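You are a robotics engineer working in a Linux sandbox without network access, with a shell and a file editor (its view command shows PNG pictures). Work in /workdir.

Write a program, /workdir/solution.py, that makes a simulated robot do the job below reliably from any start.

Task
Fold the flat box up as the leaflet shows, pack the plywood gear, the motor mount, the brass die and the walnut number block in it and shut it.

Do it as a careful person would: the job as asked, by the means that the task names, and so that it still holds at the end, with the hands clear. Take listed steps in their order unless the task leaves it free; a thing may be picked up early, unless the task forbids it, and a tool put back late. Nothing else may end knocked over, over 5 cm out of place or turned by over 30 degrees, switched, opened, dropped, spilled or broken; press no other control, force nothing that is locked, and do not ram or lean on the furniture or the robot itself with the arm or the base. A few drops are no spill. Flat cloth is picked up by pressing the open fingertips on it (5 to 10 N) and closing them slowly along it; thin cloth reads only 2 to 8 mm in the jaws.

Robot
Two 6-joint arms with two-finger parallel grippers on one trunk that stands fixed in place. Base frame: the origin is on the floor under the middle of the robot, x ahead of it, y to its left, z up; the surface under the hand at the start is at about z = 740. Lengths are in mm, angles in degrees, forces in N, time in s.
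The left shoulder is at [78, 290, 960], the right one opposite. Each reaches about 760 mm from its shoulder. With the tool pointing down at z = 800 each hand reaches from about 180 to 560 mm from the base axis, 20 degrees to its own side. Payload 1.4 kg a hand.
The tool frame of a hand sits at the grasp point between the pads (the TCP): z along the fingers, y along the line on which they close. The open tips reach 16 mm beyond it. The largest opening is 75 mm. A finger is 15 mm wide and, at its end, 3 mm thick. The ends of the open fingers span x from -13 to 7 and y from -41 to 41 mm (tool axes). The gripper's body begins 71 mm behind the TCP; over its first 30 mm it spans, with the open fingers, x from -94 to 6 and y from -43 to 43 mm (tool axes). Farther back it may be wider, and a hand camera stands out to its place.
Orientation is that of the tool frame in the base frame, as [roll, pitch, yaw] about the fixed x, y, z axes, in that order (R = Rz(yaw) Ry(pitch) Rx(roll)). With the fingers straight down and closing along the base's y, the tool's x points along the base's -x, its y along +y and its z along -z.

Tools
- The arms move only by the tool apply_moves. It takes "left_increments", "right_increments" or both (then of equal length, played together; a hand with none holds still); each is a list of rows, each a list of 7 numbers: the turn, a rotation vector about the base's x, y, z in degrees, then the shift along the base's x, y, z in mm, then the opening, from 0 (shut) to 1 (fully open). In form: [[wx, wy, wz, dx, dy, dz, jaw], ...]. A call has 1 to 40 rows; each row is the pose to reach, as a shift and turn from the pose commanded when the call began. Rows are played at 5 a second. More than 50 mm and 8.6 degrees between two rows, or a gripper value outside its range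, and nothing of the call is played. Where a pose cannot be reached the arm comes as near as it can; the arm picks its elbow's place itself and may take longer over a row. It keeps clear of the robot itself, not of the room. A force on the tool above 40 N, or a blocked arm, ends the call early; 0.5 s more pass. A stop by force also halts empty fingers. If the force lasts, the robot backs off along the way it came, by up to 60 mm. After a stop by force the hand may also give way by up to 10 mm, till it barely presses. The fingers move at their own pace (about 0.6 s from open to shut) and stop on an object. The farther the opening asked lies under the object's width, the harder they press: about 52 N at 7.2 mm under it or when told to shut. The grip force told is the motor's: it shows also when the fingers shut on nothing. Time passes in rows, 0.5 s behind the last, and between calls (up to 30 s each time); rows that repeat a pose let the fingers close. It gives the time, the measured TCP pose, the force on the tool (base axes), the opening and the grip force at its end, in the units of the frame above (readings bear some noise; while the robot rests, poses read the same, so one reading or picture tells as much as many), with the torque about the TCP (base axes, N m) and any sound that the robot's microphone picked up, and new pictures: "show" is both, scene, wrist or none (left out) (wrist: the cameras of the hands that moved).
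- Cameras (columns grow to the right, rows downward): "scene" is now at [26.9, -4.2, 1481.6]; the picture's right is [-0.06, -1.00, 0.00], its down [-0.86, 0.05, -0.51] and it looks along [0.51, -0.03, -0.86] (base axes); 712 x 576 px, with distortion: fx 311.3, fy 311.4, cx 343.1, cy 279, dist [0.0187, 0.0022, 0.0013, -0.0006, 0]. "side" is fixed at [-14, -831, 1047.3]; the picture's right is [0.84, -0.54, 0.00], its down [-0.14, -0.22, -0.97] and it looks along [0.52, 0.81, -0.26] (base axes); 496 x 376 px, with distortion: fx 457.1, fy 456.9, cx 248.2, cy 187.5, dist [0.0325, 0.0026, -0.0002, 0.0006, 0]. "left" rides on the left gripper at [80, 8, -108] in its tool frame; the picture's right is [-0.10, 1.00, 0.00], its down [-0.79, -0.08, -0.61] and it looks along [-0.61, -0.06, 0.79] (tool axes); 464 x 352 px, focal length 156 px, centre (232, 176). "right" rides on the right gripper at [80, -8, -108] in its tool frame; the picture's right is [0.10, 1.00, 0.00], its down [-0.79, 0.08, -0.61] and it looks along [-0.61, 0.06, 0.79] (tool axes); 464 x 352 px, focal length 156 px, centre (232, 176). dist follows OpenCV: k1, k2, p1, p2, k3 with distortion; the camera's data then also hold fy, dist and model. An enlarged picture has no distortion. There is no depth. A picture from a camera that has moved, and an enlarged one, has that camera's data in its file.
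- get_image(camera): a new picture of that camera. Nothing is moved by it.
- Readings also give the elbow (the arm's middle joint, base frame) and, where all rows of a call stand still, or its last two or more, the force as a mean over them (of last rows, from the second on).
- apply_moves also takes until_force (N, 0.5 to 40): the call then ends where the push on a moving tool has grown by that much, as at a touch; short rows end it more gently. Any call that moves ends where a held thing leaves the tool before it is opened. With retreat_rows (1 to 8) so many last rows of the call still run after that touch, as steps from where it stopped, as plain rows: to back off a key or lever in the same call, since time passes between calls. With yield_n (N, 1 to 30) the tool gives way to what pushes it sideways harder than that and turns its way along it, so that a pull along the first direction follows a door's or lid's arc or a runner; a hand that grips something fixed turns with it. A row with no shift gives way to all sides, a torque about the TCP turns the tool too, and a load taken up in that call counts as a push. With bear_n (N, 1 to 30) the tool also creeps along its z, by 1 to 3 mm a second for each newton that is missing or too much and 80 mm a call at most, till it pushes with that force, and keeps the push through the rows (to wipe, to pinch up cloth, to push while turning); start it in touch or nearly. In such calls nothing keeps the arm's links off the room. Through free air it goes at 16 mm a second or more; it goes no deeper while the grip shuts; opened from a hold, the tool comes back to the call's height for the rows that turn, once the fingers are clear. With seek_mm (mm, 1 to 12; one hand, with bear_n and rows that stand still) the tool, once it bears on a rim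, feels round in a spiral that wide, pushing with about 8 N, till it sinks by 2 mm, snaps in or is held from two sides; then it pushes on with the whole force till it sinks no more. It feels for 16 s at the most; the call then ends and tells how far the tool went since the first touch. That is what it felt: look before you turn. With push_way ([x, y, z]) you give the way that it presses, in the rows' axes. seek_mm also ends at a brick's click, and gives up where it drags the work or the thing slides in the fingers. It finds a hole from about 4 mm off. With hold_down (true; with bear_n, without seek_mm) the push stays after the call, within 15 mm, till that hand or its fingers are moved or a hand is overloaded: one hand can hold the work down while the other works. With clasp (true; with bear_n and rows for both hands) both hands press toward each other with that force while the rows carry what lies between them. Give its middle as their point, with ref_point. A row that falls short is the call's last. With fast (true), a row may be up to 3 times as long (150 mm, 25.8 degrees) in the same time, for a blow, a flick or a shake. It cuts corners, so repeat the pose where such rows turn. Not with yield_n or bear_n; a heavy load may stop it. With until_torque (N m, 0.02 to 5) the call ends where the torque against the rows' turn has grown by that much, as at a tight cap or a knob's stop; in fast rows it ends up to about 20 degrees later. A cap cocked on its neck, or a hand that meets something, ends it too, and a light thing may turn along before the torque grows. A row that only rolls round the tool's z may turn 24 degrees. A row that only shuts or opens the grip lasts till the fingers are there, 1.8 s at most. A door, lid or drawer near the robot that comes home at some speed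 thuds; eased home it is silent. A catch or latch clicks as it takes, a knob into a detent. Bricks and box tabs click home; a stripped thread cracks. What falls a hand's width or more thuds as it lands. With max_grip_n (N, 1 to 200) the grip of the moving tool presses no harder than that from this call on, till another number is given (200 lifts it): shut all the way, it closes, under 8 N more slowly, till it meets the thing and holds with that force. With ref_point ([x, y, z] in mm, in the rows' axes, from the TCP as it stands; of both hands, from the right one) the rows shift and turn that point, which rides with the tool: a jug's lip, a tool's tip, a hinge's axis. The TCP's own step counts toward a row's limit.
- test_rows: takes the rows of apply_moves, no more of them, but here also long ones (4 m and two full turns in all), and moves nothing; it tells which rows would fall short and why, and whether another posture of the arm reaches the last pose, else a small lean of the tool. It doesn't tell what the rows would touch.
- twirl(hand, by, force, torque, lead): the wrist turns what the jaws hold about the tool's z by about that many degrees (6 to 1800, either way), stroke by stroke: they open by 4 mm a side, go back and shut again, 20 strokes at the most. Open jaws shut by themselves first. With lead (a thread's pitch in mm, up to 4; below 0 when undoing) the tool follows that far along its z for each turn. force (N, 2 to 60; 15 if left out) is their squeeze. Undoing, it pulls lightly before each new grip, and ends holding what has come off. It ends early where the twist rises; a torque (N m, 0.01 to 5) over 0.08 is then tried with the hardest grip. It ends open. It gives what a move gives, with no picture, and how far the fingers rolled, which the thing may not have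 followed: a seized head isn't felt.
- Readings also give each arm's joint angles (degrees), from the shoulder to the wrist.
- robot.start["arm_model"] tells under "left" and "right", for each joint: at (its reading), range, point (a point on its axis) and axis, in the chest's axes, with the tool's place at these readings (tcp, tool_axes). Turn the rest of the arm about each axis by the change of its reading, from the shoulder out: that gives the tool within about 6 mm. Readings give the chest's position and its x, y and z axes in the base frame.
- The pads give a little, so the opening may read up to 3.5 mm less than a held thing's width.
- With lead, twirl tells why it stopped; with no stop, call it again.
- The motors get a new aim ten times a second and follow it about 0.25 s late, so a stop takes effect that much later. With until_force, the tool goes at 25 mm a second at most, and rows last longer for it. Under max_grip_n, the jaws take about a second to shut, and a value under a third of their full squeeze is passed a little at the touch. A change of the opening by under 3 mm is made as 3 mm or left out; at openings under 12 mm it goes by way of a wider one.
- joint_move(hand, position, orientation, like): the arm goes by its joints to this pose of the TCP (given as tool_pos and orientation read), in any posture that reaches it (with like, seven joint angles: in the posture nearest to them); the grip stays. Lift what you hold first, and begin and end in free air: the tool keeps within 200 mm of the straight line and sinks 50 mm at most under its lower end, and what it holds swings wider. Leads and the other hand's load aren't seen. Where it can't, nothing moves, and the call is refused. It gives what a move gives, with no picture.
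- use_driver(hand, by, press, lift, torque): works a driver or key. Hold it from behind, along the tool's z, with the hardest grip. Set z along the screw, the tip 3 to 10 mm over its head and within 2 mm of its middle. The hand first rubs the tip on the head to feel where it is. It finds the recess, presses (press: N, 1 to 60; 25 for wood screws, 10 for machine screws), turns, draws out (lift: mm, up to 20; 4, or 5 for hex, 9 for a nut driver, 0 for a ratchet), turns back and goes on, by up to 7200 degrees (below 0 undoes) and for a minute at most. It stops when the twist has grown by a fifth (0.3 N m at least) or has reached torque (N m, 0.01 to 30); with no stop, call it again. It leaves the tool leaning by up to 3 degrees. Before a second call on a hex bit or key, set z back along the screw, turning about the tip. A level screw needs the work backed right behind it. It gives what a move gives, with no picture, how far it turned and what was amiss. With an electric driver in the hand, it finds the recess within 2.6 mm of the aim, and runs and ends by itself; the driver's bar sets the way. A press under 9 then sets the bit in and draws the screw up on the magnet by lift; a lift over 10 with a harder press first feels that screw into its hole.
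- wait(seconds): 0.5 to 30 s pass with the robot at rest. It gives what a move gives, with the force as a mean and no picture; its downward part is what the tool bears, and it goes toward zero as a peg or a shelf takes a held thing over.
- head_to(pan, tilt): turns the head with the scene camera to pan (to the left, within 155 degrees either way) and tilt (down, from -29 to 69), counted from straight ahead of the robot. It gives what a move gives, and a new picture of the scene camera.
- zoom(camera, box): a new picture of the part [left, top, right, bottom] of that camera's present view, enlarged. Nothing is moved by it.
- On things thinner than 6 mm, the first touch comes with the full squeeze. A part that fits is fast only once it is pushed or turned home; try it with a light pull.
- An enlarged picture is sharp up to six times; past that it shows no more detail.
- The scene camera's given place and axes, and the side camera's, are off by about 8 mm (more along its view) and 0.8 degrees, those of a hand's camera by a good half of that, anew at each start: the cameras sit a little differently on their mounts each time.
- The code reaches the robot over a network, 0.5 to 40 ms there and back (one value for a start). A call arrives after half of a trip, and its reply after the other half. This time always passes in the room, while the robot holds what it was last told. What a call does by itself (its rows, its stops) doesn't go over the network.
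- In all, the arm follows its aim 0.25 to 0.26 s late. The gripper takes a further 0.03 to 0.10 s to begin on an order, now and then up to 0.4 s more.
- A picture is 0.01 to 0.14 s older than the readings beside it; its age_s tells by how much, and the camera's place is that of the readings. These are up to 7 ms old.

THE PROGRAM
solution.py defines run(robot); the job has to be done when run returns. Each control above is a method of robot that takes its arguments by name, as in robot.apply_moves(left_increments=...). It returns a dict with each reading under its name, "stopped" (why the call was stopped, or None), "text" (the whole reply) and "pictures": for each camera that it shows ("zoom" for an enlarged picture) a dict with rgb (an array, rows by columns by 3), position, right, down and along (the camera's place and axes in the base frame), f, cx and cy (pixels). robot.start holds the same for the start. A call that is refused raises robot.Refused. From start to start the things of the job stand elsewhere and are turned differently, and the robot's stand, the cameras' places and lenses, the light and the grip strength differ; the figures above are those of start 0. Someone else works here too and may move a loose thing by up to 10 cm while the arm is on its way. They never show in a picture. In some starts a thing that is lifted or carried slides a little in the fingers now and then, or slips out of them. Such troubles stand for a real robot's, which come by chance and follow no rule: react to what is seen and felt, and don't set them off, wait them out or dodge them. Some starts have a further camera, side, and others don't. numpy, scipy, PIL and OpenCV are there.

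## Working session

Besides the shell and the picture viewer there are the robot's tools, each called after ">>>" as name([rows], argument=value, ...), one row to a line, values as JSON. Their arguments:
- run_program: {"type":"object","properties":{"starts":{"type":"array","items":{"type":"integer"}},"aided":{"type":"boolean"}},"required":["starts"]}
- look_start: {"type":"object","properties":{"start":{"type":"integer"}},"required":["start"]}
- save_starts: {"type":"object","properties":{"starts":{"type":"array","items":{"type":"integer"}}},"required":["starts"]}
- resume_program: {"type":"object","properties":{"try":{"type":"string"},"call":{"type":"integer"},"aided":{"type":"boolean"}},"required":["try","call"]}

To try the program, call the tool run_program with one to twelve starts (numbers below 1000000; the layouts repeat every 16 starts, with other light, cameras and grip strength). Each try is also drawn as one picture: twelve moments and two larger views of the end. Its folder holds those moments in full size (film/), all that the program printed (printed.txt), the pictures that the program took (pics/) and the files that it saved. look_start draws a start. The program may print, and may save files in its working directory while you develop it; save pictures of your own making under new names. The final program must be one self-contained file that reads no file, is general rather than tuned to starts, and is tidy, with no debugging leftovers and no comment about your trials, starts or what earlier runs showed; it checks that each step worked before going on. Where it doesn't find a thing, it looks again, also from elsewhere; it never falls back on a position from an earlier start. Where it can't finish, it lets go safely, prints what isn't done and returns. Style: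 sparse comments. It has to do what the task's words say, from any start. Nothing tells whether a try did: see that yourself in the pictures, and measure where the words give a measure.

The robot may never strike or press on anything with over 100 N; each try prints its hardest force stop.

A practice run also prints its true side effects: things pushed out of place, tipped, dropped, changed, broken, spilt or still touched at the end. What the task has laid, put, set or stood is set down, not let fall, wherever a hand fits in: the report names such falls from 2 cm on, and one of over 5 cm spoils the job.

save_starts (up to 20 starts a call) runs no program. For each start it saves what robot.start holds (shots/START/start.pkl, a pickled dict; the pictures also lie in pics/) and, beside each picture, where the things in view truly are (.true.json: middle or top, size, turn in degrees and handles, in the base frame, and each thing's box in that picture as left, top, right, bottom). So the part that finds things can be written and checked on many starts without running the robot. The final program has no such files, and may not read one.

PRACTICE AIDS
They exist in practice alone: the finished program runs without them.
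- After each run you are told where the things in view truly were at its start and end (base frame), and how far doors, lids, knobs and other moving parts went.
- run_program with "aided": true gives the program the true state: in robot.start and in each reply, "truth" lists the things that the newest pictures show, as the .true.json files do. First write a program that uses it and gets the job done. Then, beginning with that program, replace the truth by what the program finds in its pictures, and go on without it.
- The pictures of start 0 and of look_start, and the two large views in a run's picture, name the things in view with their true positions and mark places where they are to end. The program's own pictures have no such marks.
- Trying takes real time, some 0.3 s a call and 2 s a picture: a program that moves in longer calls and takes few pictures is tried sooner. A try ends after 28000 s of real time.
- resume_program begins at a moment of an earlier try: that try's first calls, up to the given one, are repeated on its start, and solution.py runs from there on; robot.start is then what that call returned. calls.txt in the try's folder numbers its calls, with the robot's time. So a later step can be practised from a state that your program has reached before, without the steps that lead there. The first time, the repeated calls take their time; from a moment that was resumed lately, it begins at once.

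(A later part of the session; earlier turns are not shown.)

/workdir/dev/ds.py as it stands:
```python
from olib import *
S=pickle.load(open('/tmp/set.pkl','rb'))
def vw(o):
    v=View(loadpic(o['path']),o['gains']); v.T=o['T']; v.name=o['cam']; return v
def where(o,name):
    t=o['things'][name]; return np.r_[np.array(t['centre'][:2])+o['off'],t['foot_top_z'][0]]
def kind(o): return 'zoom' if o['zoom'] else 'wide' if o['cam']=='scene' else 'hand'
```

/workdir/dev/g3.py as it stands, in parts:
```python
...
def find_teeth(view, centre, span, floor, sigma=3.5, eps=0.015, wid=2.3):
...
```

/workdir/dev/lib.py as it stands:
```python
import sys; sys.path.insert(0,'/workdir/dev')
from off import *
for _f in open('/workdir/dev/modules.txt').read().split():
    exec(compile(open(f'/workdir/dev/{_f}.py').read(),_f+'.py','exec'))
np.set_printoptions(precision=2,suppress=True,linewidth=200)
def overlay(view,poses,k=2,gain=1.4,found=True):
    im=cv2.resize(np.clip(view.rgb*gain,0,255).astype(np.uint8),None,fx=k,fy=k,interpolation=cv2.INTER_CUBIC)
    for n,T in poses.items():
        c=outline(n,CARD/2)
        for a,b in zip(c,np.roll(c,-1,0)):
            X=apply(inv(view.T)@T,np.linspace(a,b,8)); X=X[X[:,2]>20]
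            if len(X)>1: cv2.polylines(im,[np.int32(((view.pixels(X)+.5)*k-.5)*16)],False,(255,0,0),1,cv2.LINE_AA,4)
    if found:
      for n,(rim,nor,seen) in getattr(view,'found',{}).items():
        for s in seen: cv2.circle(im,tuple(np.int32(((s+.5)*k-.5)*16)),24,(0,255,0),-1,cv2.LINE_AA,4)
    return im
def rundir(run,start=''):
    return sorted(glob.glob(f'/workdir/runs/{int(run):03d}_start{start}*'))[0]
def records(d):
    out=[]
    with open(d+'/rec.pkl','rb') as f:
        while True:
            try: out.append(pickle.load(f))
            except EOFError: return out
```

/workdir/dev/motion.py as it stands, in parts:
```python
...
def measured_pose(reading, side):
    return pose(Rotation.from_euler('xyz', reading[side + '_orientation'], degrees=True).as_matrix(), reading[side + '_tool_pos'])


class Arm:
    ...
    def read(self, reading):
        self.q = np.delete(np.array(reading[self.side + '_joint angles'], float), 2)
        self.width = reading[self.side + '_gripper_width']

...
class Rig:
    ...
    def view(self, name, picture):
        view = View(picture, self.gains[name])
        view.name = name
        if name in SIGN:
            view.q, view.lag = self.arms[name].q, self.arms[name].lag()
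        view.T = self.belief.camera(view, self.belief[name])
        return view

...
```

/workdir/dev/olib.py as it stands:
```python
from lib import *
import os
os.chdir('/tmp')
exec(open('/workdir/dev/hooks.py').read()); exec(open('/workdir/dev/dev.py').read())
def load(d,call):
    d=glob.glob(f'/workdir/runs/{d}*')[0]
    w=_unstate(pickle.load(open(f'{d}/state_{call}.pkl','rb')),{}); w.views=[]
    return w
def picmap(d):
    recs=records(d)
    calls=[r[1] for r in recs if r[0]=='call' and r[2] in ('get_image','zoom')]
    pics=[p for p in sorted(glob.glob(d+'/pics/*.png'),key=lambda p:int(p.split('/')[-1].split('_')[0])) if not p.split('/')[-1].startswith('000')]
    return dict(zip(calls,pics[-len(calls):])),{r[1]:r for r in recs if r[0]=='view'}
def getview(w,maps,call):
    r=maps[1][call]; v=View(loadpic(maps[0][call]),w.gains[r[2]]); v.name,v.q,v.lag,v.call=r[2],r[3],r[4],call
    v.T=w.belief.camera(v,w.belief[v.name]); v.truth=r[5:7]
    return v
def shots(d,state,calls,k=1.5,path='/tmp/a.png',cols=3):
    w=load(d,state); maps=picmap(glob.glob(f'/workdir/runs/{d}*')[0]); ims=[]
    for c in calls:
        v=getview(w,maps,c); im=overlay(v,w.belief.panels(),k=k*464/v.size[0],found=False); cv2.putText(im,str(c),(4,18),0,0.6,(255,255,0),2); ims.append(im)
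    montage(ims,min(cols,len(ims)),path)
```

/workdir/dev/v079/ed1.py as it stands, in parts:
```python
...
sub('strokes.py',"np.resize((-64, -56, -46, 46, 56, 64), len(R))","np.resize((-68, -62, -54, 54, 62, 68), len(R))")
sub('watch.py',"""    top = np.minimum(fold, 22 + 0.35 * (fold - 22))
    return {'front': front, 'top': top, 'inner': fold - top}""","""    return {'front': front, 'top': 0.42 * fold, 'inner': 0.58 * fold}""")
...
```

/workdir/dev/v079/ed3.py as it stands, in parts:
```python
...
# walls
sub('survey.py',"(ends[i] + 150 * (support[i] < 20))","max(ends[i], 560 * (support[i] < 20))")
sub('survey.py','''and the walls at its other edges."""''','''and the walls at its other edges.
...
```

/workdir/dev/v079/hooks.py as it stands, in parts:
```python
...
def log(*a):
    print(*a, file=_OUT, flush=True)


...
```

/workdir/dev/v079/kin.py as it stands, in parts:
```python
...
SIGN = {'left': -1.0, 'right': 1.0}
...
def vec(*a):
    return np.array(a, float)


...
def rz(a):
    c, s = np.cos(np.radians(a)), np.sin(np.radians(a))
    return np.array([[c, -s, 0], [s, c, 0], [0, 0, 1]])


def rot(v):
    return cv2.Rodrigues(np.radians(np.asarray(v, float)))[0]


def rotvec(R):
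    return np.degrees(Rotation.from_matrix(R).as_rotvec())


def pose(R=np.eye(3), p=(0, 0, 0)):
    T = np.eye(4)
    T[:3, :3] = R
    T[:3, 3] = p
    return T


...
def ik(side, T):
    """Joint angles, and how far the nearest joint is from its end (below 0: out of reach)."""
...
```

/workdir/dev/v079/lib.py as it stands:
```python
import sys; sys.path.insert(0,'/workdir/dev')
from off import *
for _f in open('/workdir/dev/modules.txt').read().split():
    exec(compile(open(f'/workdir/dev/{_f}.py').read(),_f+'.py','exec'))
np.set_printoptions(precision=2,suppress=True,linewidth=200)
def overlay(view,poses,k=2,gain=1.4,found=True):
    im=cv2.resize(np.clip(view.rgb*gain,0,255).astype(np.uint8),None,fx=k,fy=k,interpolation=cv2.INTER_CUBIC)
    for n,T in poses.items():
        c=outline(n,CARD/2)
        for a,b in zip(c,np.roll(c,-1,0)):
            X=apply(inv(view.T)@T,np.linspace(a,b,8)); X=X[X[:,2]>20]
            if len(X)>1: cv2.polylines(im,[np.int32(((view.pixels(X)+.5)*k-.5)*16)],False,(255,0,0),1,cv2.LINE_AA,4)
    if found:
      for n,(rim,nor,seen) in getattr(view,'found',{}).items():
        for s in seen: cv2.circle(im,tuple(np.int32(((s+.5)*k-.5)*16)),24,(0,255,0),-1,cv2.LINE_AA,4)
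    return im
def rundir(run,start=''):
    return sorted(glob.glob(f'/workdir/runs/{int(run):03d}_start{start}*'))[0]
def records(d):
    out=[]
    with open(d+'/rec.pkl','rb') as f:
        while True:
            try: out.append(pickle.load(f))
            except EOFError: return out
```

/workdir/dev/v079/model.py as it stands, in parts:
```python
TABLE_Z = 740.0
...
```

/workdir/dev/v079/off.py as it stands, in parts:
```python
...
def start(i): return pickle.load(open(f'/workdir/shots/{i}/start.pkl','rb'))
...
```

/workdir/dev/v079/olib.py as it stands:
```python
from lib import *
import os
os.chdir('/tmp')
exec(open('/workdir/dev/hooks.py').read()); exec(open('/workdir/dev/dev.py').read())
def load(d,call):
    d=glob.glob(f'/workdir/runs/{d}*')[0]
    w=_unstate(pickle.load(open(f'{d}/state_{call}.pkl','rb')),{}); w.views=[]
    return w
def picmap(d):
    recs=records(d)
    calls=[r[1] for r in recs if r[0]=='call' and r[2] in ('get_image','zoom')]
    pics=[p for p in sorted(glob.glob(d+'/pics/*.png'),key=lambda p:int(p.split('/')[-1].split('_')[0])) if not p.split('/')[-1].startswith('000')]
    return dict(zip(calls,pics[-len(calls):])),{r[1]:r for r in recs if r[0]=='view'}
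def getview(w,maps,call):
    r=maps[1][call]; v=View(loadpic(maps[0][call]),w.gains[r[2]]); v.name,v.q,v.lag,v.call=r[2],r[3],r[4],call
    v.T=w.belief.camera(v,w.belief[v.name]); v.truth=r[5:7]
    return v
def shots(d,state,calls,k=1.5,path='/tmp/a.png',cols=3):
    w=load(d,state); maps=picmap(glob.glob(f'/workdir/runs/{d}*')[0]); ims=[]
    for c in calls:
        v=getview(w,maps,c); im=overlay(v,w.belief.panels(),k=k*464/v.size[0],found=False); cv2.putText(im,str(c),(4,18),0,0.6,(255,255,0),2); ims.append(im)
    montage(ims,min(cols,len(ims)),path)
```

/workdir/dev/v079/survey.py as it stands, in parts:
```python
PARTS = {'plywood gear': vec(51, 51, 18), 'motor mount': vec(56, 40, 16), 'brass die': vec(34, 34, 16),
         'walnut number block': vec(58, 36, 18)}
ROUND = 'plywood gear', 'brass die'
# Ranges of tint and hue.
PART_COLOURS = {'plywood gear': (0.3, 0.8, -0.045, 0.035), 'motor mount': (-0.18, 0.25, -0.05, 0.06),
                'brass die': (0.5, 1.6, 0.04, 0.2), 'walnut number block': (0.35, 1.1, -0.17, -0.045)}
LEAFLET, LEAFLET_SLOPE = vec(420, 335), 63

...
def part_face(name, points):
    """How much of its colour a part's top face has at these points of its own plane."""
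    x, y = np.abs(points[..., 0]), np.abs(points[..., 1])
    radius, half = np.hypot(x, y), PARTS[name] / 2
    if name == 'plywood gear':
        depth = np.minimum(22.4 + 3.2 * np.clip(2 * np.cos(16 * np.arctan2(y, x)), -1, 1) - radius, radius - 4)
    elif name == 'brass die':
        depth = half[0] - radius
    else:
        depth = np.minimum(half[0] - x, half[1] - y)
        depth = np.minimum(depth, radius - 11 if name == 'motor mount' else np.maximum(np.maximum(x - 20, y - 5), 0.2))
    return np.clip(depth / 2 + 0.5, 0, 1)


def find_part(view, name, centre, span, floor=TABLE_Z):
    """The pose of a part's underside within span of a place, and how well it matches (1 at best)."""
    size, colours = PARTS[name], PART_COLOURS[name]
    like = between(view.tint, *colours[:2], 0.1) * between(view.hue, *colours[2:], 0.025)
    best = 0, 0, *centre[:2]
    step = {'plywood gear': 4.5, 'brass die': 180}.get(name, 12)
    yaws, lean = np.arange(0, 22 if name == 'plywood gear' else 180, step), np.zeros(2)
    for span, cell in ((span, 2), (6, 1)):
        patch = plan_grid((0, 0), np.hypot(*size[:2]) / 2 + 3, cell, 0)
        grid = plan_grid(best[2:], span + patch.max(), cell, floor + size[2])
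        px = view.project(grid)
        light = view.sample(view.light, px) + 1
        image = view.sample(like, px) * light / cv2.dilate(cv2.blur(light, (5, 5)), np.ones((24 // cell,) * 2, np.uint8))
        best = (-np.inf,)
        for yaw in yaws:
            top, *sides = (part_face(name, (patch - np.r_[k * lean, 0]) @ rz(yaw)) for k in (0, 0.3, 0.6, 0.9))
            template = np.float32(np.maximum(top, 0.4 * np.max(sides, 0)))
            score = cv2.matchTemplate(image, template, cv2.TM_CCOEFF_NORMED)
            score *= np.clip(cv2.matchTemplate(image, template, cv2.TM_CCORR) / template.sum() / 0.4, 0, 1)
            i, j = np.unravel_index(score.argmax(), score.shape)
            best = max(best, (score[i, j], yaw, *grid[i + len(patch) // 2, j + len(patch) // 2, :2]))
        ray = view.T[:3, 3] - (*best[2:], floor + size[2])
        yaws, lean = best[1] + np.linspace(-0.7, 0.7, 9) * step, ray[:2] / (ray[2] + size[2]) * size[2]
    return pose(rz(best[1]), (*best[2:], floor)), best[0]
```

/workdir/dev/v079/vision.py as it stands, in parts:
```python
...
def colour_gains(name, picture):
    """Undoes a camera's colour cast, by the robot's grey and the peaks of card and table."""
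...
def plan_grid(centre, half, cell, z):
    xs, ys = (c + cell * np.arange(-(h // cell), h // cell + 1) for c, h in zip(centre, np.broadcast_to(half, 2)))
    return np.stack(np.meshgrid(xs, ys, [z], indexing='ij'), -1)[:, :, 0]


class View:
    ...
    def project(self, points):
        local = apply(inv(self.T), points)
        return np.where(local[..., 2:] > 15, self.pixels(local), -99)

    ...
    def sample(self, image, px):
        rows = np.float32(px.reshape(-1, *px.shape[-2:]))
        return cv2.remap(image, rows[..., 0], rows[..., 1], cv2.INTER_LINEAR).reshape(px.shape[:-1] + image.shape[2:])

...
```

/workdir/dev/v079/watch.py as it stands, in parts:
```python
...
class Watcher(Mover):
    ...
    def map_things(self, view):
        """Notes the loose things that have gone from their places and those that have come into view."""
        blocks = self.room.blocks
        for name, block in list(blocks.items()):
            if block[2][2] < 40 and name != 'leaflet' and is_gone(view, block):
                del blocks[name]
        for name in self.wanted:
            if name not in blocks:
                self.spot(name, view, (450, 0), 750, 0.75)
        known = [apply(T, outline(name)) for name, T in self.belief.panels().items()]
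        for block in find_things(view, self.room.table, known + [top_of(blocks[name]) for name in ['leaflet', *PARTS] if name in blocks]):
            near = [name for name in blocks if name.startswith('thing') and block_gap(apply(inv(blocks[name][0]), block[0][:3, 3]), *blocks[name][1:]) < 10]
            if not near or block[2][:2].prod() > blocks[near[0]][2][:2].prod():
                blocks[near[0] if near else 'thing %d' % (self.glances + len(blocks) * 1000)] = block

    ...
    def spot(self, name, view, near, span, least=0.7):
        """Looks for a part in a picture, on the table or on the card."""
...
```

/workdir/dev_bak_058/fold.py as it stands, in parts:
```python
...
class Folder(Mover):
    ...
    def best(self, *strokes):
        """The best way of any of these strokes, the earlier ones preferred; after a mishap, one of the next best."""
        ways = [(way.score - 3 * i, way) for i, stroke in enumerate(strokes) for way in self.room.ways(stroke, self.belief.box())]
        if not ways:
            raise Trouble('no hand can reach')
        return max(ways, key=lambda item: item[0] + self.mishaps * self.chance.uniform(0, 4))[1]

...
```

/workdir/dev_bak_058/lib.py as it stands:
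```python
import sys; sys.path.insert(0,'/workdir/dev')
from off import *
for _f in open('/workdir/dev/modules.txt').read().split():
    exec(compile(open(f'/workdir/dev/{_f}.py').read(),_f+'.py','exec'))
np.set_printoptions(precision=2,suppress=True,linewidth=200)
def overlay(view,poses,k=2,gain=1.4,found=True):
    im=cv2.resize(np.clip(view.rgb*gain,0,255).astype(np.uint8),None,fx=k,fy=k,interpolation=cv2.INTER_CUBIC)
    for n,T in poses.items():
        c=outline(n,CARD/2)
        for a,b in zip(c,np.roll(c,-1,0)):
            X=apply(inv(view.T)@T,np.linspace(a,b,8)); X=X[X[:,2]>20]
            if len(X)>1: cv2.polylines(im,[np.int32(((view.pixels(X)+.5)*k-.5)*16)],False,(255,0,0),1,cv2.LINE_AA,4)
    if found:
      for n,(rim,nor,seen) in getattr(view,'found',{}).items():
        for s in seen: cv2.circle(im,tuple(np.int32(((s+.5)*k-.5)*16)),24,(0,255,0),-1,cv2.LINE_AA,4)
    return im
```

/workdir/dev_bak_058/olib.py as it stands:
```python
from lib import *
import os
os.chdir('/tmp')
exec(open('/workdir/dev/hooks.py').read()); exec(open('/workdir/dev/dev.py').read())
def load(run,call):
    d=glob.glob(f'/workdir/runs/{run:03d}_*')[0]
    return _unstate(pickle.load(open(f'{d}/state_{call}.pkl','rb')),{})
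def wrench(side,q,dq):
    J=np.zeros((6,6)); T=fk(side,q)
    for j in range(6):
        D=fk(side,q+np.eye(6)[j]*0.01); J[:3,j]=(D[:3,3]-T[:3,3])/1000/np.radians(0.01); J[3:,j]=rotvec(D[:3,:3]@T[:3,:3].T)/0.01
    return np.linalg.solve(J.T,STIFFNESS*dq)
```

```bash
cd /workdir/dev; export OMP_NUM_THREADS=1 OPENBLAS_NUM_THREADS=1; cat > g6.py <<'E'
from ds import *
from g3 import find_teeth
idx={(o['run'],o['call']):o for o in S}
out=[]
for run in sorted({o['run'] for o in S}):
    for r in records('/workdir/runs/'+run):
        if r[0]=='spot' and np.max(r[5])<200 and (run,r[1]) in idx:
            o=idx[run,r[1]]; name=r[2]; v=vw(o); v.T=r[3]
            if name=='plywood gear': xy,m=find_teeth(v,r[4],r[5],TABLE_Z)
            else: T,m=find_part(v,name,r[4],r[5]); xy=T[:2,3]
            e=np.linalg.norm(xy-where(o,name)[:2]) if name in o['things'] else -1
            old=find_part(v,name,r[4],r[5])[1] if name=='plywood gear' else m
            out.append((name,r[5],round(float(m),2),int(e),run[-3:],r[1],round(float(old),2)))
pickle.dump(out,open('/tmp/spots.pkl','wb'))
for name in PARTS:
    for span in sorted({x[1] for x in out}):
        xs=sorted([x for x in out if x[0]==name and x[1]==span],key=lambda x:x[2])
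        if xs: print(name,span,len(xs),np.quantile([x[2] for x in xs],[.25,.5,.75]).round(2),'low:',[x[2:4] for x in xs[:7]],'off:',[x[2:] for x in xs if x[3]>9 and x[2]>0.45][-6:])
E
time python3 g6.py
```

```text
plywood gear 25 36 [0.8 0.8 0.8] low: [(0.67, 3), (0.72, 5), (0.73, 3), (0.76, 1), (0.77, 2), (0.78, 1), (0.8, 2)] off: []
plywood gear 30 41 [0.8 0.8 0.9] low: [(0.74, 5), (0.75, 4), (0.75, 2), (0.76, 10), (0.77, 2), (0.79, 5), (0.79, 6)] off: [(0.76, 10, 't71', 694, 0.86), (0.87, 10, 't70', 670, 0.84)]
plywood gear 55 4 [0.8 0.8 0.8] low: [(0.77, 0), (0.79, 5), (0.84, 3), (0.86, 2)] off: []
motor mount 25 32 [0.9 0.9 0.9] low: [(0.91, 0), (0.93, 2), (0.93, 4), (0.93, 1), (0.93, 4), (0.93, 4), (0.93, 6)] off: [(0.96, 10, 't94', 125, 0.96)]
motor mount 30 52 [0.9 0.9 1. ] low: [(0.18, 26), (0.23, 35), (0.67, 1019), (0.68, 3), (0.69, 4), (0.7, 976), (0.72, 961)] off: [(0.77, 1064, 't90', 108, 0.77), (0.89, 11, 't69', 135, 0.89), (0.93, 13, 't66', 97, 0.93), (0.94, 10, 't70', 709, 0.94), (0.95, 12, 't90', 592, 0.95), (0.96, 15, '106', 521, 0.96)]
motor mount 55 13 [0.9 0.9 0.9] low: [(0.69, 962), (0.72, 930), (0.74, 979), (0.93, 6), (0.94, 1), (0.95, 8), (0.95, 3)] off: [(0.69, 962, 't90', 118, 0.69), (0.72, 930, 't90', 123, 0.72), (0.74, 979, 't90', 96, 0.74)]
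motor mount 110 3 [0.6 0.7 0.8] low: [(0.55, 6), (0.73, 977), (0.96, 6)] off: [(0.73, 977, 't90', 109, 0.73)]
brass die 25 32 [0.9 1.  1. ] low: [(0.87, 4), (0.94, 4), (0.95, 6), (0.95, 6), (0.95, 1), (0.95, 7), (0.95, 3)] off: []
brass die 30 42 [0.9 1.  1. ] low: [(0.0, 49), (0.89, 5), (0.9, 12), (0.91, 16), (0.91, 11), (0.93, 13), (0.94, 4)] off: [(0.9, 12, 't69', 140, 0.9), (0.91, 16, 't77', 549, 0.91), (0.91, 11, 't85', 121, 0.91), (0.93, 13, 't77', 130, 0.93), (0.96, 12, 't66', 544, 0.96)]
brass die 55 6 [0.9 0.9 0.9] low: [(0.9, 10), (0.93, 11), (0.93, 7), (0.95, 8), (0.95, 5), (0.95, 7)] off: [(0.9, 10, 't69', 142, 0.9), (0.93, 11, 't77', 132, 0.93)]
brass die 110 1 [1. 1. 1.] low: [(0.97, 6)] off: []
walnut number block 25 33 [0.8 0.8 0.9] low: [(0.52, 5), (0.53, 5), (0.59, 3), (0.65, 4), (0.71, 2), (0.75, 4), (0.75, 5)] off: [(0.75, 15, 't94', 147, 0.75)]
walnut number block 30 43 [0.7 0.8 0.8] low: [(0.27, 17), (0.68, 12), (0.68, 2), (0.68, 9), (0.7, 15), (0.71, 13), (0.71, 5)] off: [(0.71, 13, 't66', 109, 0.71), (0.73, 13, 't87', 588, 0.73), (0.73, 10, 't95', 125, 0.73), (0.77, 12, 't95', 130, 0.77), (0.81, 13, 't94', 139, 0.81), (0.85, 10, 't94', 497, 0.85)]
walnut number block 55 9 [0.7 0.8 0.8] low: [(0.69, 11), (0.69, 9), (0.69, 11), (0.73, 4), (0.75, 6), (0.79, 10), (0.8, 9)] off: [(0.69, 11, 't66', 111, 0.69), (0.69, 11, 't94', 136, 0.69), (0.79, 10, 't95', 132, 0.79)]
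walnut number block 110 1 [0.1 0.1 0.1] low: [(0.07, 158)] off: []
real	0m48.144s
user	0m47.349s
sys	0m0.656s
```

```bash
cd /workdir/dev; export OMP_NUM_THREADS=1 OPENBLAS_NUM_THREADS=1; python3 - <<'E'
s=open('survey.py').read()
def sub(a,b):
    global s
    assert s.count(a)==1,(a,s.count(a))
    s=s.replace(a,b)
sub("""# Ranges of tint and hue.
PART_COLOURS = {'plywood gear': (0.3, 0.8, -0.045, 0.035), 'motor mount': (-0.18, 0.25, -0.05, 0.06),
                'brass die': (0.5, 1.6, 0.04, 0.2), 'walnut number block': (0.35, 1.1, -0.17, -0.045)}
""","""# Ranges of tint and hue.
PART_COLOURS = {'motor mount': (-0.18, 0.25, -0.05, 0.06), 'brass die': (0.5, 1.6, 0.04, 0.2),
                'walnut number block': (0.35, 1.1, -0.17, -0.045)}
""")
sub("""    if name == 'plywood gear':
        depth = np.minimum(22.4 + 3.2 * np.clip(2 * np.cos(16 * np.arctan2(y, x)), -1, 1) - radius, radius - 4)
    elif name == 'brass die':
""","""    if name == 'brass die':
""")
sub('''def find_part(view, name, centre, span, floor=TABLE_Z):
    """The pose of a part's underside within span of a place, and how well it matches (1 at best)."""
''','''def find_gear(view, centre, span, floor):
    """Plywood has nearly the card's colour, so the gear is known by its ring of fourteen teeth."""
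    for span, cell in ((span, 2), (6, 1)):
        patch = plan_grid((0, 0), 28, cell, 0) @ (1, 1j, 0)
        grid = plan_grid(centre[:2], span + 28, cell, floor + PARTS['plywood gear'][2])
        light = np.log(view.sample(view.light, view.project(grid)) + 8)
        fine = np.clip(light - cv2.GaussianBlur(light, (0, 0), 3.5 / cell), -0.2, 0.2)
        ring = np.exp(-((np.abs(patch) - 23.7) / 2.3) ** 2)
        wave = ring * np.exp(14j * np.angle(patch))
        even, odd, power = (cv2.matchTemplate(image, np.float32(weights / ring.sum()), cv2.TM_CCORR)
                            for image, weights in ((fine, wave.real), (fine, wave.imag), (fine ** 2, ring)))
        score = 1.6 * np.hypot(even, odd) / np.sqrt(power + 2e-4)
        i, j = np.unravel_index(score.argmax(), score.shape)
        centre = grid[i + len(patch) // 2, j + len(patch) // 2]
    return pose(p=(*centre[:2], floor)), score[i, j]


def find_part(view, name, centre, span, floor=TABLE_Z):
    """The pose of a part's underside within span of a place, and how well it matches (1 at best).
    Much else is grey, so the mount has to fit more closely."""
    if name == 'plywood gear':
        return find_gear(view, centre, span, floor)
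''')
sub("""    step = {'plywood gear': 4.5, 'brass die': 180}.get(name, 12)
    yaws, lean = np.arange(0, 22 if name == 'plywood gear' else 180, step), np.zeros(2)
""","""    step = 180 if name in ROUND else 12
    yaws, lean = np.arange(0, 180, step), np.zeros(2)
""")
sub("""    return pose(rz(best[1]), (*best[2:], floor)), best[0]""","""    return pose(rz(best[1]), (*best[2:], floor)), 1 - (1 - best[0]) * (2.1 if name == 'motor mount' else 1)""")
open('survey.py','w').write(s)
s=open('watch.py').read()
sub("self.spot(name, view, (450, 0), 750, 0.75)","self.spot(name, view, (560, 0), vec(560, 750), 0.75)")
open('watch.py','w').write(s)
E
cat > g7.py <<'E'
from lib import *
rows=[]
for d in sorted(glob.glob('/workdir/shots/*'),key=lambda p:int(p.split('/')[-1])):
    i=int(d.split('/')[-1]); st=start(i); pic=st['pictures']['scene']; v=View(pic,colour_gains('scene',pic))
    tr=json.load(open(glob.glob(d+'/pics/*scene*.true.json')[0])); tr={t['name']:t for t in (tr if isinstance(tr,list) else tr['things'])}
    out=[]
    for name in PARTS:
        t=time.time(); T,m=find_part(v,name,(560,0),vec(560,750))
        e=np.linalg.norm(T[:2,3]-tr[name]['centre'][:2]) if name in tr else -1
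        out.append('%.2f/%d'%(m,e))
    print(i,*out,end=' | ')
E
python3 g7.py; echo; grep -c "blocked" /workdir/runs/0{79,86}_*/log.txt | sed 's/.*runs.//' | tr '\n' ' '
```

```text
0 0.50/844 0.82/26 0.93/18 0.76/19 | 1 1.02/6 0.94/6 0.47/3 0.90/7 | 2 0.93/9 0.86/10 0.97/9 0.90/8 | 3 1.02/9 0.93/8 0.99/9 0.92/9 | 4 0.99/7 0.92/8 0.97/7 0.89/7 | 5 1.00/9 0.93/9 0.98/9 0.92/9 | 6 0.96/15 0.42/18 0.82/17 0.89/14 | 7 1.00/25 0.92/26 0.98/21 0.92/23 | 8 0.99/8 0.96/6 0.99/8 0.75/7 | 9 0.98/31 0.37/33 0.97/32 0.88/33 | 10 0.99/10 0.92/13 0.99/11 0.91/10 | 11 1.00/8 0.94/8 0.97/7 0.89/10 | 12 0.54/11 0.30/405 0.92/13 0.80/12 | 13 0.73/6 0.83/7 0.92/7 0.68/7 | 14 1.01/4 0.94/5 0.98/5 0.91/6 | 15 0.91/12 0.87/14 0.95/12 0.86/12 | 
079_start66/log.txt:0 079_start67/log.txt:0 079_start68/log.txt:0 079_start69/log.txt:2 079_start70/log.txt:2 079_start71/log.txt:0 079_start72/log.txt:0 079_start73/log.txt:0 079_start74/log.txt:0 079_start75/log.txt:0 079_start76/log.txt:0 079_start77/log.txt:2 086_start106/log.txt:6 086_start80/log.txt:0 086_start81/log.txt:0 086_start83/log.txt:4 086_start85/log.txt:0 086_start87/log.txt:2 086_start89/log.txt:2 086_start90/log.txt:9 086_start91/log.txt:2 086_start92/log.txt:0 086_start94/log.txt:0 086_start95/log.txt:0 
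```

```bash
cd /workdir/dev; for d in /workdir/runs/086_*; do n=$(basename $d); echo "== $n"; python3 lg.py $n | grep -E "prise top|MISHAP|settle|>> .*(leant|thud|40 N|reach)" | sed -E 's/MISHAP stop[^[]*/MH /; s/\(hand on something outside\)//; s/@[0-9]+ [A-Za-z]+ [a-z]+ (\[[^]]*\] e[-0-9,]+|no)//g' | cut -c1-170; done
```

```text
== 086_start106
147 t346 no way for [ prise top ]
147 t346 relocate prise top  places 49s [(170, 17), (81, 8), (81, 8), (81, 8)]
157 t391 s156 prise top L 2 -6 >> 161 stop r 10 (L hand): the arm was blocked  MH ['prise'] m163 g0 inner 2/2
166 t406 s165 prise top L 2 -6 >> 171 stop r 12 (L hand): the arm was blocked  MH ['prise'] m173 g0 top 5/0! inner 6/9
176 t419 s175 prise top L 2 -6 >> 181 stop r 11 (L hand): the arm was blocked  MH ['prise'] m183 g0 top 8/0! inner 11/15!
200 t463 s199 prise top L 1 -7 m205 g0 top 11/1! inner 15/24!
508 t1059 transfer mount R -12 -4 True   MISHAP the mount is not where it was ['transfer', 'close_in'] x513 R locT x513 R m512 g0 front 83/90! top 68/81! flap 73/74 be+ 9
519 t1082 transfer mount R -14 -3 True  >> 522 stop r 5 (R hand): 40 N MH ['transfer'] x527 R locT x527 R m526 g0 front 83/90! top 67/81! be+ 93/85! w+ 108/92!
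== 086_start80
110 t222 relocate prise top  places 27s [(178, 17), (177, 17), (177, 17), (176, 17)]
150 t351 s149 prise top L 8 -0 m155 g0
158 t367 s157 prise top L 8 -0 >> 162 stop r 14 (L hand): 40 N MH ['prise'] m164 g0 front -3/-0 top 6/0! inner 8/9 s- 84/83
167 t380 s166 prise top L 8 -0 m173 g0 front -1/-0 top 8/1! inner 12/17!
== 086_start81
117 t269 no way for [ prise top ]
117 t269 relocate prise top  places 25s [(181, 18), (180, 18), (178, 18), (178, 18)]
128 t310 s127 prise top L 4 -4 m133 g1 top 5/1 inner 7/12! s- 83/83
138 t330 s137 prise top L 5 -3 m143 g0 top 12/1! inner 16/26! s- 80/83
== 086_start83
100 t208 relocate prise top  places 45s [(83, 8), (82, 8), (81, 8), (80, 8)]
114 t264 transfer mount R 10 9 False  MH ['transfer'] m119 g0  
158 t359 s157 prise top R 4 -4 >> 163 stop r 14 (R hand): the arm was blocked  MH ['prise'] m165 g0 top 3/0 inner 5/12!
177 t405 s176 prise top R 4 -4 >> 181 stop r 15 (R hand): the arm was blocked  MH ['prise'] m183 g1 front -2/-0 top 11/0! inner 15/22!
525 t1103 transfer gear R 13 16 True  >> 533 heard: thud MH ['transfer', 'go'] m533 g0 be+ 96/90!                           STAGE MISHAP Trouble the gear is not to be see
== 086_start85
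101 t218 relocate prise top  places 60s [(156, 15), (86, 8), (85, 8), (85, 8)]
138 t331 s137 prise top L 7 -1 m143 g0 top 7/1! inner 9/16! s+ 81/79
146 t347 s145 prise top L 8 -0 m151 g0 top 15/1! inner 20/32!
== 086_start87
128 t294 no way for [ prise top ]
128 t294 relocate prise top  places 97s [(184, 18), (182, 18), (89, 9), (64, 6)]
130 t294 s129 prise top R 5 -3 m135 g0 front 2/-0 inner 2/8!
138 t338 s137 prise top R 5 -3 m143 g0 front -1/-0 top 9/1! inner 13/18!
224 t518 s223 roll front L 1 7 MISHAP the front wall does not roll over ['roll'] m292 g0 front 38/55! top 28/1! inner 39/42 s- 79/79 be- 89/88
452 t826 s451 prise wing- R 15 15 >> 458 stop r 4 (R hand): the arm was blocked MH ['prise'] m460 g0 front 90/90 w- 46/45
== 086_start89
106 t243 relocate prise top  places 130s [(82, 8), (82, 8), (81, 8), (81, 8)]
119 t301 transfer die R 10 11 False  MISHAP the die is not in the jaws ['transfer'] m125 g0 
160 t377 s159 prise top R 5 -3 >> 165 stop r 15 (R hand): the arm was blocked  MH ['prise'] m167 g0 front 0/-0 top 4/0! inner 6/12!
170 t396 s169 prise top R 8 0 m176 g0
179 t410 s178 prise top R 8 0 m184 g0 front -2/-0
187 t422 s186 prise top R 7 -1 m192 g0 top 6/1! inner 8/8
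195 t434 s194 prise top R 9 1 m200 g0 front -0/-0 top 4/1 inner 5/8 s- 84/83
203 t446 s202 prise top R 6 -2 m208 g0 top 7/1! inner 10/17!
237 t528 s236 sweep front_ear+ L 15 31 settle for ('front_ear+',) m246 g3 top 8/1! inner 11/17! s+ 78/78 fe+ 6/86!?
292 t646 s291 roll front L -3 5 >> 364 heard: click, click >> 367 L hand : row 6 (row 6: the arm would meet the other arm; short by 13.0 mm and 0.0 degrees) MISHAP a pose
445 t898 s444 prise wing+ R 14 14 >> 449 stop r 2 (R hand): 40 N MH ['prise'] m451 g1 front 89/90 top 76/79 flap 93/84!
512 t1044 s511 sweep back R 3 15 x517 R x518 scene locF x517 R MISHAP the is not as it was ['sweep', 'pin', 'arrive'] m522 g0 front 90/90 back 5/14! lid -2/-3 flap 25/23 
== 086_start90
97 t238 rake mount R 20  MISHAP the mount has been moved ['rake', 'close_in'] >> 100 stop r 3 (R hand): the arm was blocked m102 g0
105 t248 rake mount R 18   MISHAP the mount has been moved ['rake', 'close_in'] m111 g0
166 t376 no way for [ prise top ]
166 t376 relocate prise top  places 59s [(179, 18), (178, 18), (89, 9), (31, 4)]
168 t376 s167 prise top L 2 -6 >> 173 stop r 10 (L hand): the arm was blocked  MH ['prise'] m175 g0 inner 2/0
178 t423 s177 prise top L 2 -6 >> 183 stop r 10 (L hand): the arm was blocked  MH ['prise'] m185 g0 top 2/0 inner 3/3
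188 t436 s187 prise top L 2 -6 m194 g0 top 5/1! inner 7/12!
197 t449 s196 prise top L 1 -7 >> 201 stop r 8 (L hand): the arm was blocked  MH ['prise'] m203 g0 top 7/1! inner 10/14!
252 t561 s251 prise top L 0 -8 >> 256 stop r 8 (L hand): the arm was blocked  MH ['prise'] m258 g0 front -2/-0 top 8/1!
580 t1157 transfer mount R -3 1 False  >> 583 the R forearm leant on something, up to 23 N >> 584 the R forearm leant on something, up to 23 N MISHAP the mount is not in 
589 t1172 transfer mount R -13 -4 True  >> 593 stop r 10 (R hand): 40 N MH ['transfer'] m595 g0 be+ 91/85!
== 086_start91
109 t231 relocate prise top  places 30s [(179, 18), (178, 18), (177, 18), (176, 18)]
130 t292 s129 prise top L 2 -6 m136 g0 front -2/-0 top 7/2! inner 10/12
139 t311 s138 prise top L 2 -6 m144 g0 top 12/2! inner 17/23! be- -1/-1
181 t402 s180 sweep front_ear+ L 15 31 settle for ('front_ear+',) m191 g3 top 12/2! inner 16/23! s+ 76/76 fe+ 8/84!? be- 88/86
377 t718 s376 bend wing+ R 16 8 >> 380 stop r 10 (R hand): 40 N MH ['bend'] m382 g0 w+ 48/47
410 t791 s409 prise wing- R 16 16 >> 414 stop r 16 (R hand): the arm was blocked  MH ['prise'] m416 g1 top 76/79 w+ 94/93 w- 24/28!
== 086_start92
136 t313 relocate prise top  places 49s [(85, 8), (84, 8), (83, 8), (81, 8)]
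150 t369 s149 prise top L 5 -3 m155 g0 top 4/1 inner 6/10
158 t386 s157 prise top L 4 -4 m163 g0 top 9/1! inner 13/20!
166 t398 s165 sweep back_ear+ R -4 11 settle for ('back_ear+',) m175 g3 top 9/1! inner 13/20! s+ 74/74 be+ 94/92?
229 t552 s228 straighten side- R 15 15 >> 232 R hand : row 4 (row 4: the arm would meet the other arm; short by 6.0 mm and 0.0 degrees) MISHAP a pose is out of reach ['st
378 t779 s377 overbend wing- R 15 15 >> 381 stop r 10 (R hand): 40 N MH ['bend'] m383 g0 top 76/79
== 086_start94
103 t240 relocate prise top  places 26s [(170, 17), (169, 17), (169, 17), (167, 17)]
156 t376 s155 prise top L 3 -5 m162 g0 front -0/-0 top 6/1! inner 9/13!
165 t393 s164 prise top L 4 -4 m170 g0 top 9/1! inner 13/23!
197 t464 s196 sweep front_ear+ L 15 31 settle for ('front_ear+',) m207 g3 top 11/1! inner 15/23! fe+ 78/85!?
343 t695 s342 prise wing+ R 8 8 settle for ('wing+',) m348 g3 w+ 22/19?
== 086_start95
47 t121 s46 prise side+ R 15 15 MISHAP the is not as it was ['prise', 'arrive'] m52 g0 s+ 2/0
108 t242 relocate prise top  places 27s [(174, 17), (173, 17), (172, 17), (172, 17)]
145 t362 s144 prise top L 3 -5 m150 g0 top 5/1 inner 6/10
153 t378 s152 prise top L 3 -5 m158 g0 top 9/2! inner 13/19!
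243 t576 s242 roll front L -2 6 >> 302 stop r 2 (L hand): 40 N MH ['roll'] m307 g0 front 50/52 top 43/25! inner 59/70!
```

```bash
cd /workdir/dev; export OMP_NUM_THREADS=1 OPENBLAS_NUM_THREADS=1; cat > b1.py <<'E'
from lib import *
for d in sorted(glob.glob('/workdir/runs/079_*')+glob.glob('/workdir/runs/086_*')):
    n=open(d+'/log.txt').read()
    print(d[-11:],'top tries',len(re.findall(r"s\d+ \('prise', 'top'\)",n)),'side',len(re.findall(r"s\d+ \('prise', 'side",n)),'wing',len(re.findall(r"s\d+ \('prise', 'wing",n)),'flap',len(re.findall(r"s\d+ \('prise', 'flap",n)),end=' ; ')
    print()
    if '086' not in d: continue
    for r in records(d):
        if r[0]=='call' and r[2]=='apply_moves' and r[4]['stopped'] and ('blocked' in r[4]['stopped'] or '40 N' in r[4]['stopped']):
            st=r[4]['stopped']; k=int(re.search(r'\d+',st).group()); side='left' if 'left hand' in st else 'right'
            rows=r[3].get(side+'_increments')
            if not rows: continue
            B=r[5][side]; row=np.array(rows[k-1]); T=pose(rot(row[:3])@B[:3,:3],B[:3,3]+row[3:6])
            q=np.delete(np.array(r[4][side+'_joint angles']),2); M=measured_pose(r[4],side)
            print('     ',r[1],side,'row',k,'of',len(rows),'blocked' if 'blocked' in st else '40N',r[3].get('max_grip_n'),(ik(side,T)[0]-q).round(1),(T[:3,3]-M[:3,3]).round(),np.round(r[4][side+'_contact_force']))
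E
python3 b1.py
```

```text
079_start66 top tries 3 side 5 wing 5 flap 2 ; 
079_start67 top tries 5 side 7 wing 5 flap 2 ; 
079_start68 top tries 7 side 6 wing 10 flap 2 ; 
079_start69 top tries 2 side 6 wing 7 flap 2 ; 
079_start70 top tries 5 side 7 wing 12 flap 2 ; 
079_start71 top tries 5 side 5 wing 8 flap 2 ; 
079_start72 top tries 2 side 4 wing 7 flap 2 ; 
079_start73 top tries 5 side 7 wing 7 flap 2 ; 
079_start74 top tries 0 side 16 wing 0 flap 0 ; 
079_start75 top tries 4 side 4 wing 4 flap 3 ; 
079_start76 top tries 3 side 4 wing 4 flap 2 ; 
079_start77 top tries 3 side 6 wing 6 flap 2 ; 
86_start106 top tries 4 side 4 wing 4 flap 2 ; 
      161 left row 10 of 14 blocked 18 [ 7.2 17.4 -4.8  6.3  4.4 10.5] [ -77.    3. -102.] [ 2. -2.  7.]
      171 left row 12 of 14 blocked 18 [ 2.6 12.2  2.7 -1.2 -7.3  6.6] [ -73.    9. -104.] [ 3. -3.  5.]
      181 left row 11 of 14 blocked 18 [ 3.7 13.6  0.8  0.9 -4.5  7.6] [ -75.    8. -104.] [ 3. -3.  5.]
      522 right row 5 of 13 40N 200 [  0.8  10.5 -13.1   2.7   1.6  -0.2] [  6.   6. -37.] [-4. -2.  4.]
086_start80 top tries 3 side 5 wing 4 flap 2 ; 
      162 left row 14 of 14 40N 18 [  0.8   7.7   2.7 -11.6  -9.5   5.6] [-24. -25. -79.] [-1. -1.  6.]
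086_start81 top tries 2 side 4 wing 4 flap 2 ; 
086_start83 top tries 2 side 4 wing 5 flap 2 ; 
      163 right row 14 of 14 blocked 18 [-1.1  7.6  5.5 15.7 10.6 -4.8] [-91. -99. -91.] [ 0.  2. -0.]
      181 right row 15 of 15 blocked 18 [-0.6  6.1  5.1 13.9  4.8 -3. ] [-88. -78. -80.] [1. 1. 2.]
086_start85 top tries 2 side 4 wing 4 flap 2 ; 
086_start87 top tries 2 side 4 wing 4 flap 2 ; 
      458 right row 4 of 4 blocked 18 [ 0.1  3.7  2.7 14.6 -1.8  2. ] [-86.  21. -61.] [-0.  1.  3.]
086_start89 top tries 6 side 5 wing 5 flap 3 ; 
      165 right row 15 of 15 blocked 18 [-1.   5.7  5.  15.8  6.7 -3.6] [-90. -81. -76.] [ 0. -0.  0.]
      449 right row 2 of 16 40N 18 [-0.6  1.3  2.3 -1.8 -4.  -0.8] [-17.   6. -11.] [0. 2. 5.]
086_start90 top tries 5 side 4 wing 5 flap 2 ; 
      100 right row 3 of 3 blocked 200 [-0.2 -1.2 -0.9 -1.1 -0.8  1.3] [-6. -9. 13.] [ 1.  1. -0.]
      173 left row 10 of 14 blocked 18 [ 7.3 17.8 -5.4  6.5  6.5  9.7] [ -73.    7. -103.] [ 2. -2.  6.]
      183 left row 10 of 14 blocked 18 [ 5.9 16.3 -3.1  4.3  2.   9.4] [ -74.    6. -104.] [ 2. -2.  7.]
      201 left row 8 of 14 blocked 18 [ 8.6 14.9 -0.6 14.2 12.2  4.7] [-112.   44. -100.] [ 1. -1.  5.]
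      256 left row 8 of 14 blocked 18 [ 8.  15.1 -0.7 13.9 10.8  4.2] [-110.   44. -100.] [1. 0. 6.]
      593 right row 10 of 12 40N 200 [ 0.3  6.9 -4.5  4.4  5.1  1.3] [-13. -13. -61.] [-7. -2.  0.]
086_start91 top tries 2 side 4 wing 4 flap 2 ; 
      380 right row 10 of 22 40N 200 [-1.2  3.6 -1.4  1.2 -3.2 -2.4] [ -7.   3. -11.] [-1.  1.  5.]
      414 right row 16 of 16 blocked 18 [ 0.3  3.7  3.6 15.4 -4.3  2.3] [-96.  -1. -65.] [-1.  0.  2.]
086_start92 top tries 2 side 4 wing 4 flap 2 ; 
      381 right row 10 of 24 40N 200 [ 1.6  1.2  6.  -3.1 -4.   2.7] [-41.  12. -24.] [-0.  1.  4.]
086_start94 top tries 2 side 4 wing 4 flap 2 ; 
086_start95 top tries 2 side 5 wing 4 flap 2 ; 
      302 left row 2 of 4 40N None [ 0.4 -1.5  0.   2.5  0.3 -0.5] [-5.  3.  7.] [-1. -1.  0.]
```

```bash
cd /workdir/dev; export OMP_NUM_THREADS=1 OPENBLAS_NUM_THREADS=1; cat > b2.py <<'E'
from lib import *
out=[]
for d in sorted(glob.glob('/workdir/runs/086_*')):
    for r in records(d):
        if r[0]=='call' and r[2]=='apply_moves':
          for side in SIGN:
            rows=r[3].get(side+'_increments')
            if not rows: continue
            st=r[4]['stopped'] or ''; k=int(re.search(r'\d+',st+'1').group()) if st else len(rows)
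            B=r[5][side]; row=np.array(rows[min(k,len(rows))-1]); T=pose(rot(row[:3])@B[:3,:3],B[:3,3]+row[3:6])
            q=np.delete(np.array(r[4][side+'_joint angles']),2); M=measured_pose(r[4],side)
            out.append((round(np.linalg.norm(T[:3,3]-M[:3,3])),round(np.linalg.norm(rotvec(T[:3,:3]@M[:3,:3].T))),round(np.abs(ik(side,T)[0]-q).max()),'B' if 'blocked' in st else 'F' if '40 N' in st else 'L' if st else '',r[3].get('max_grip_n') or 0))
out.sort(reverse=True)
print(' '.join('%d/%d/%d%s%s'%(o[:4]+('' if o[4]==18 else '*',)) for o in out[:130]))
E
python3 b2.py
```

```text
163/30/16B 156/30/15B 155/29/15B 148/27/14 143/27/16B 142/25/14B 137/26/17L 128/18/9L* 128/16/17B 128/14/16B 128/13/14B 128/13/12B 127/26/15L 127/17/18B 125/24/15 124/18/8* 123/18/8* 121/17/9* 120/25/14 120/21/10 120/20/12 119/24/14L 119/22/11 119/21/10 119/18/8* 119/18/8* 118/21/10 118/14/11 117/24/14L 117/23/15B 117/18/8* 117/15/11 116/24/14L 115/25/15 115/21/10 115/18/8* 114/23/15 114/22/13 114/18/7* 114/17/8* 114/16/8* 113/23/13 113/22/15L 113/18/8* 113/17/8* 113/17/8* 113/17/8* 113/16/8* 112/23/14L 112/17/8* 112/16/8* 112/16/8* 111/23/14 111/21/14L 111/17/8* 111/17/8* 110/18/9* 110/16/8L* 109/19/9 109/19/8* 109/17/8L* 109/16/8L* 109/15/9* 108/21/15B 108/21/14 108/18/9* 107/22/15 107/22/13 107/22/13 107/17/7* 107/16/7* 106/22/13 106/17/7* 106/16/7* 105/22/12 105/21/14 105/21/14 104/23/15 104/22/14 104/15/8* 104/15/7* 104/15/7* 104/14/7* 103/21/15 103/21/14L 103/15/7* 103/12/11 102/21/12 102/20/13L 102/18/8* 102/17/8* 102/17/8* 102/16/8* 102/16/7* 102/16/7* 102/16/7* 102/14/8* 101/21/14 101/17/7* 101/16/8* 101/13/8* 101/11/10 100/20/12 100/16/9* 100/12/9 99/18/12 99/15/8* 99/15/7* 99/14/12* 99/12/11 99/10/9 98/17/8 98/14/14L 98/12/10 98/11/10 97/13/8* 97/13/8* 97/13/7* 96/19/13L 96/16/7*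 96/15/8* 96/12/9* 95/19/13 95/19/12 95/13/8* 95/13/7L* 95/11/9* 94/20/14 94/13/7* 93/19/12
```

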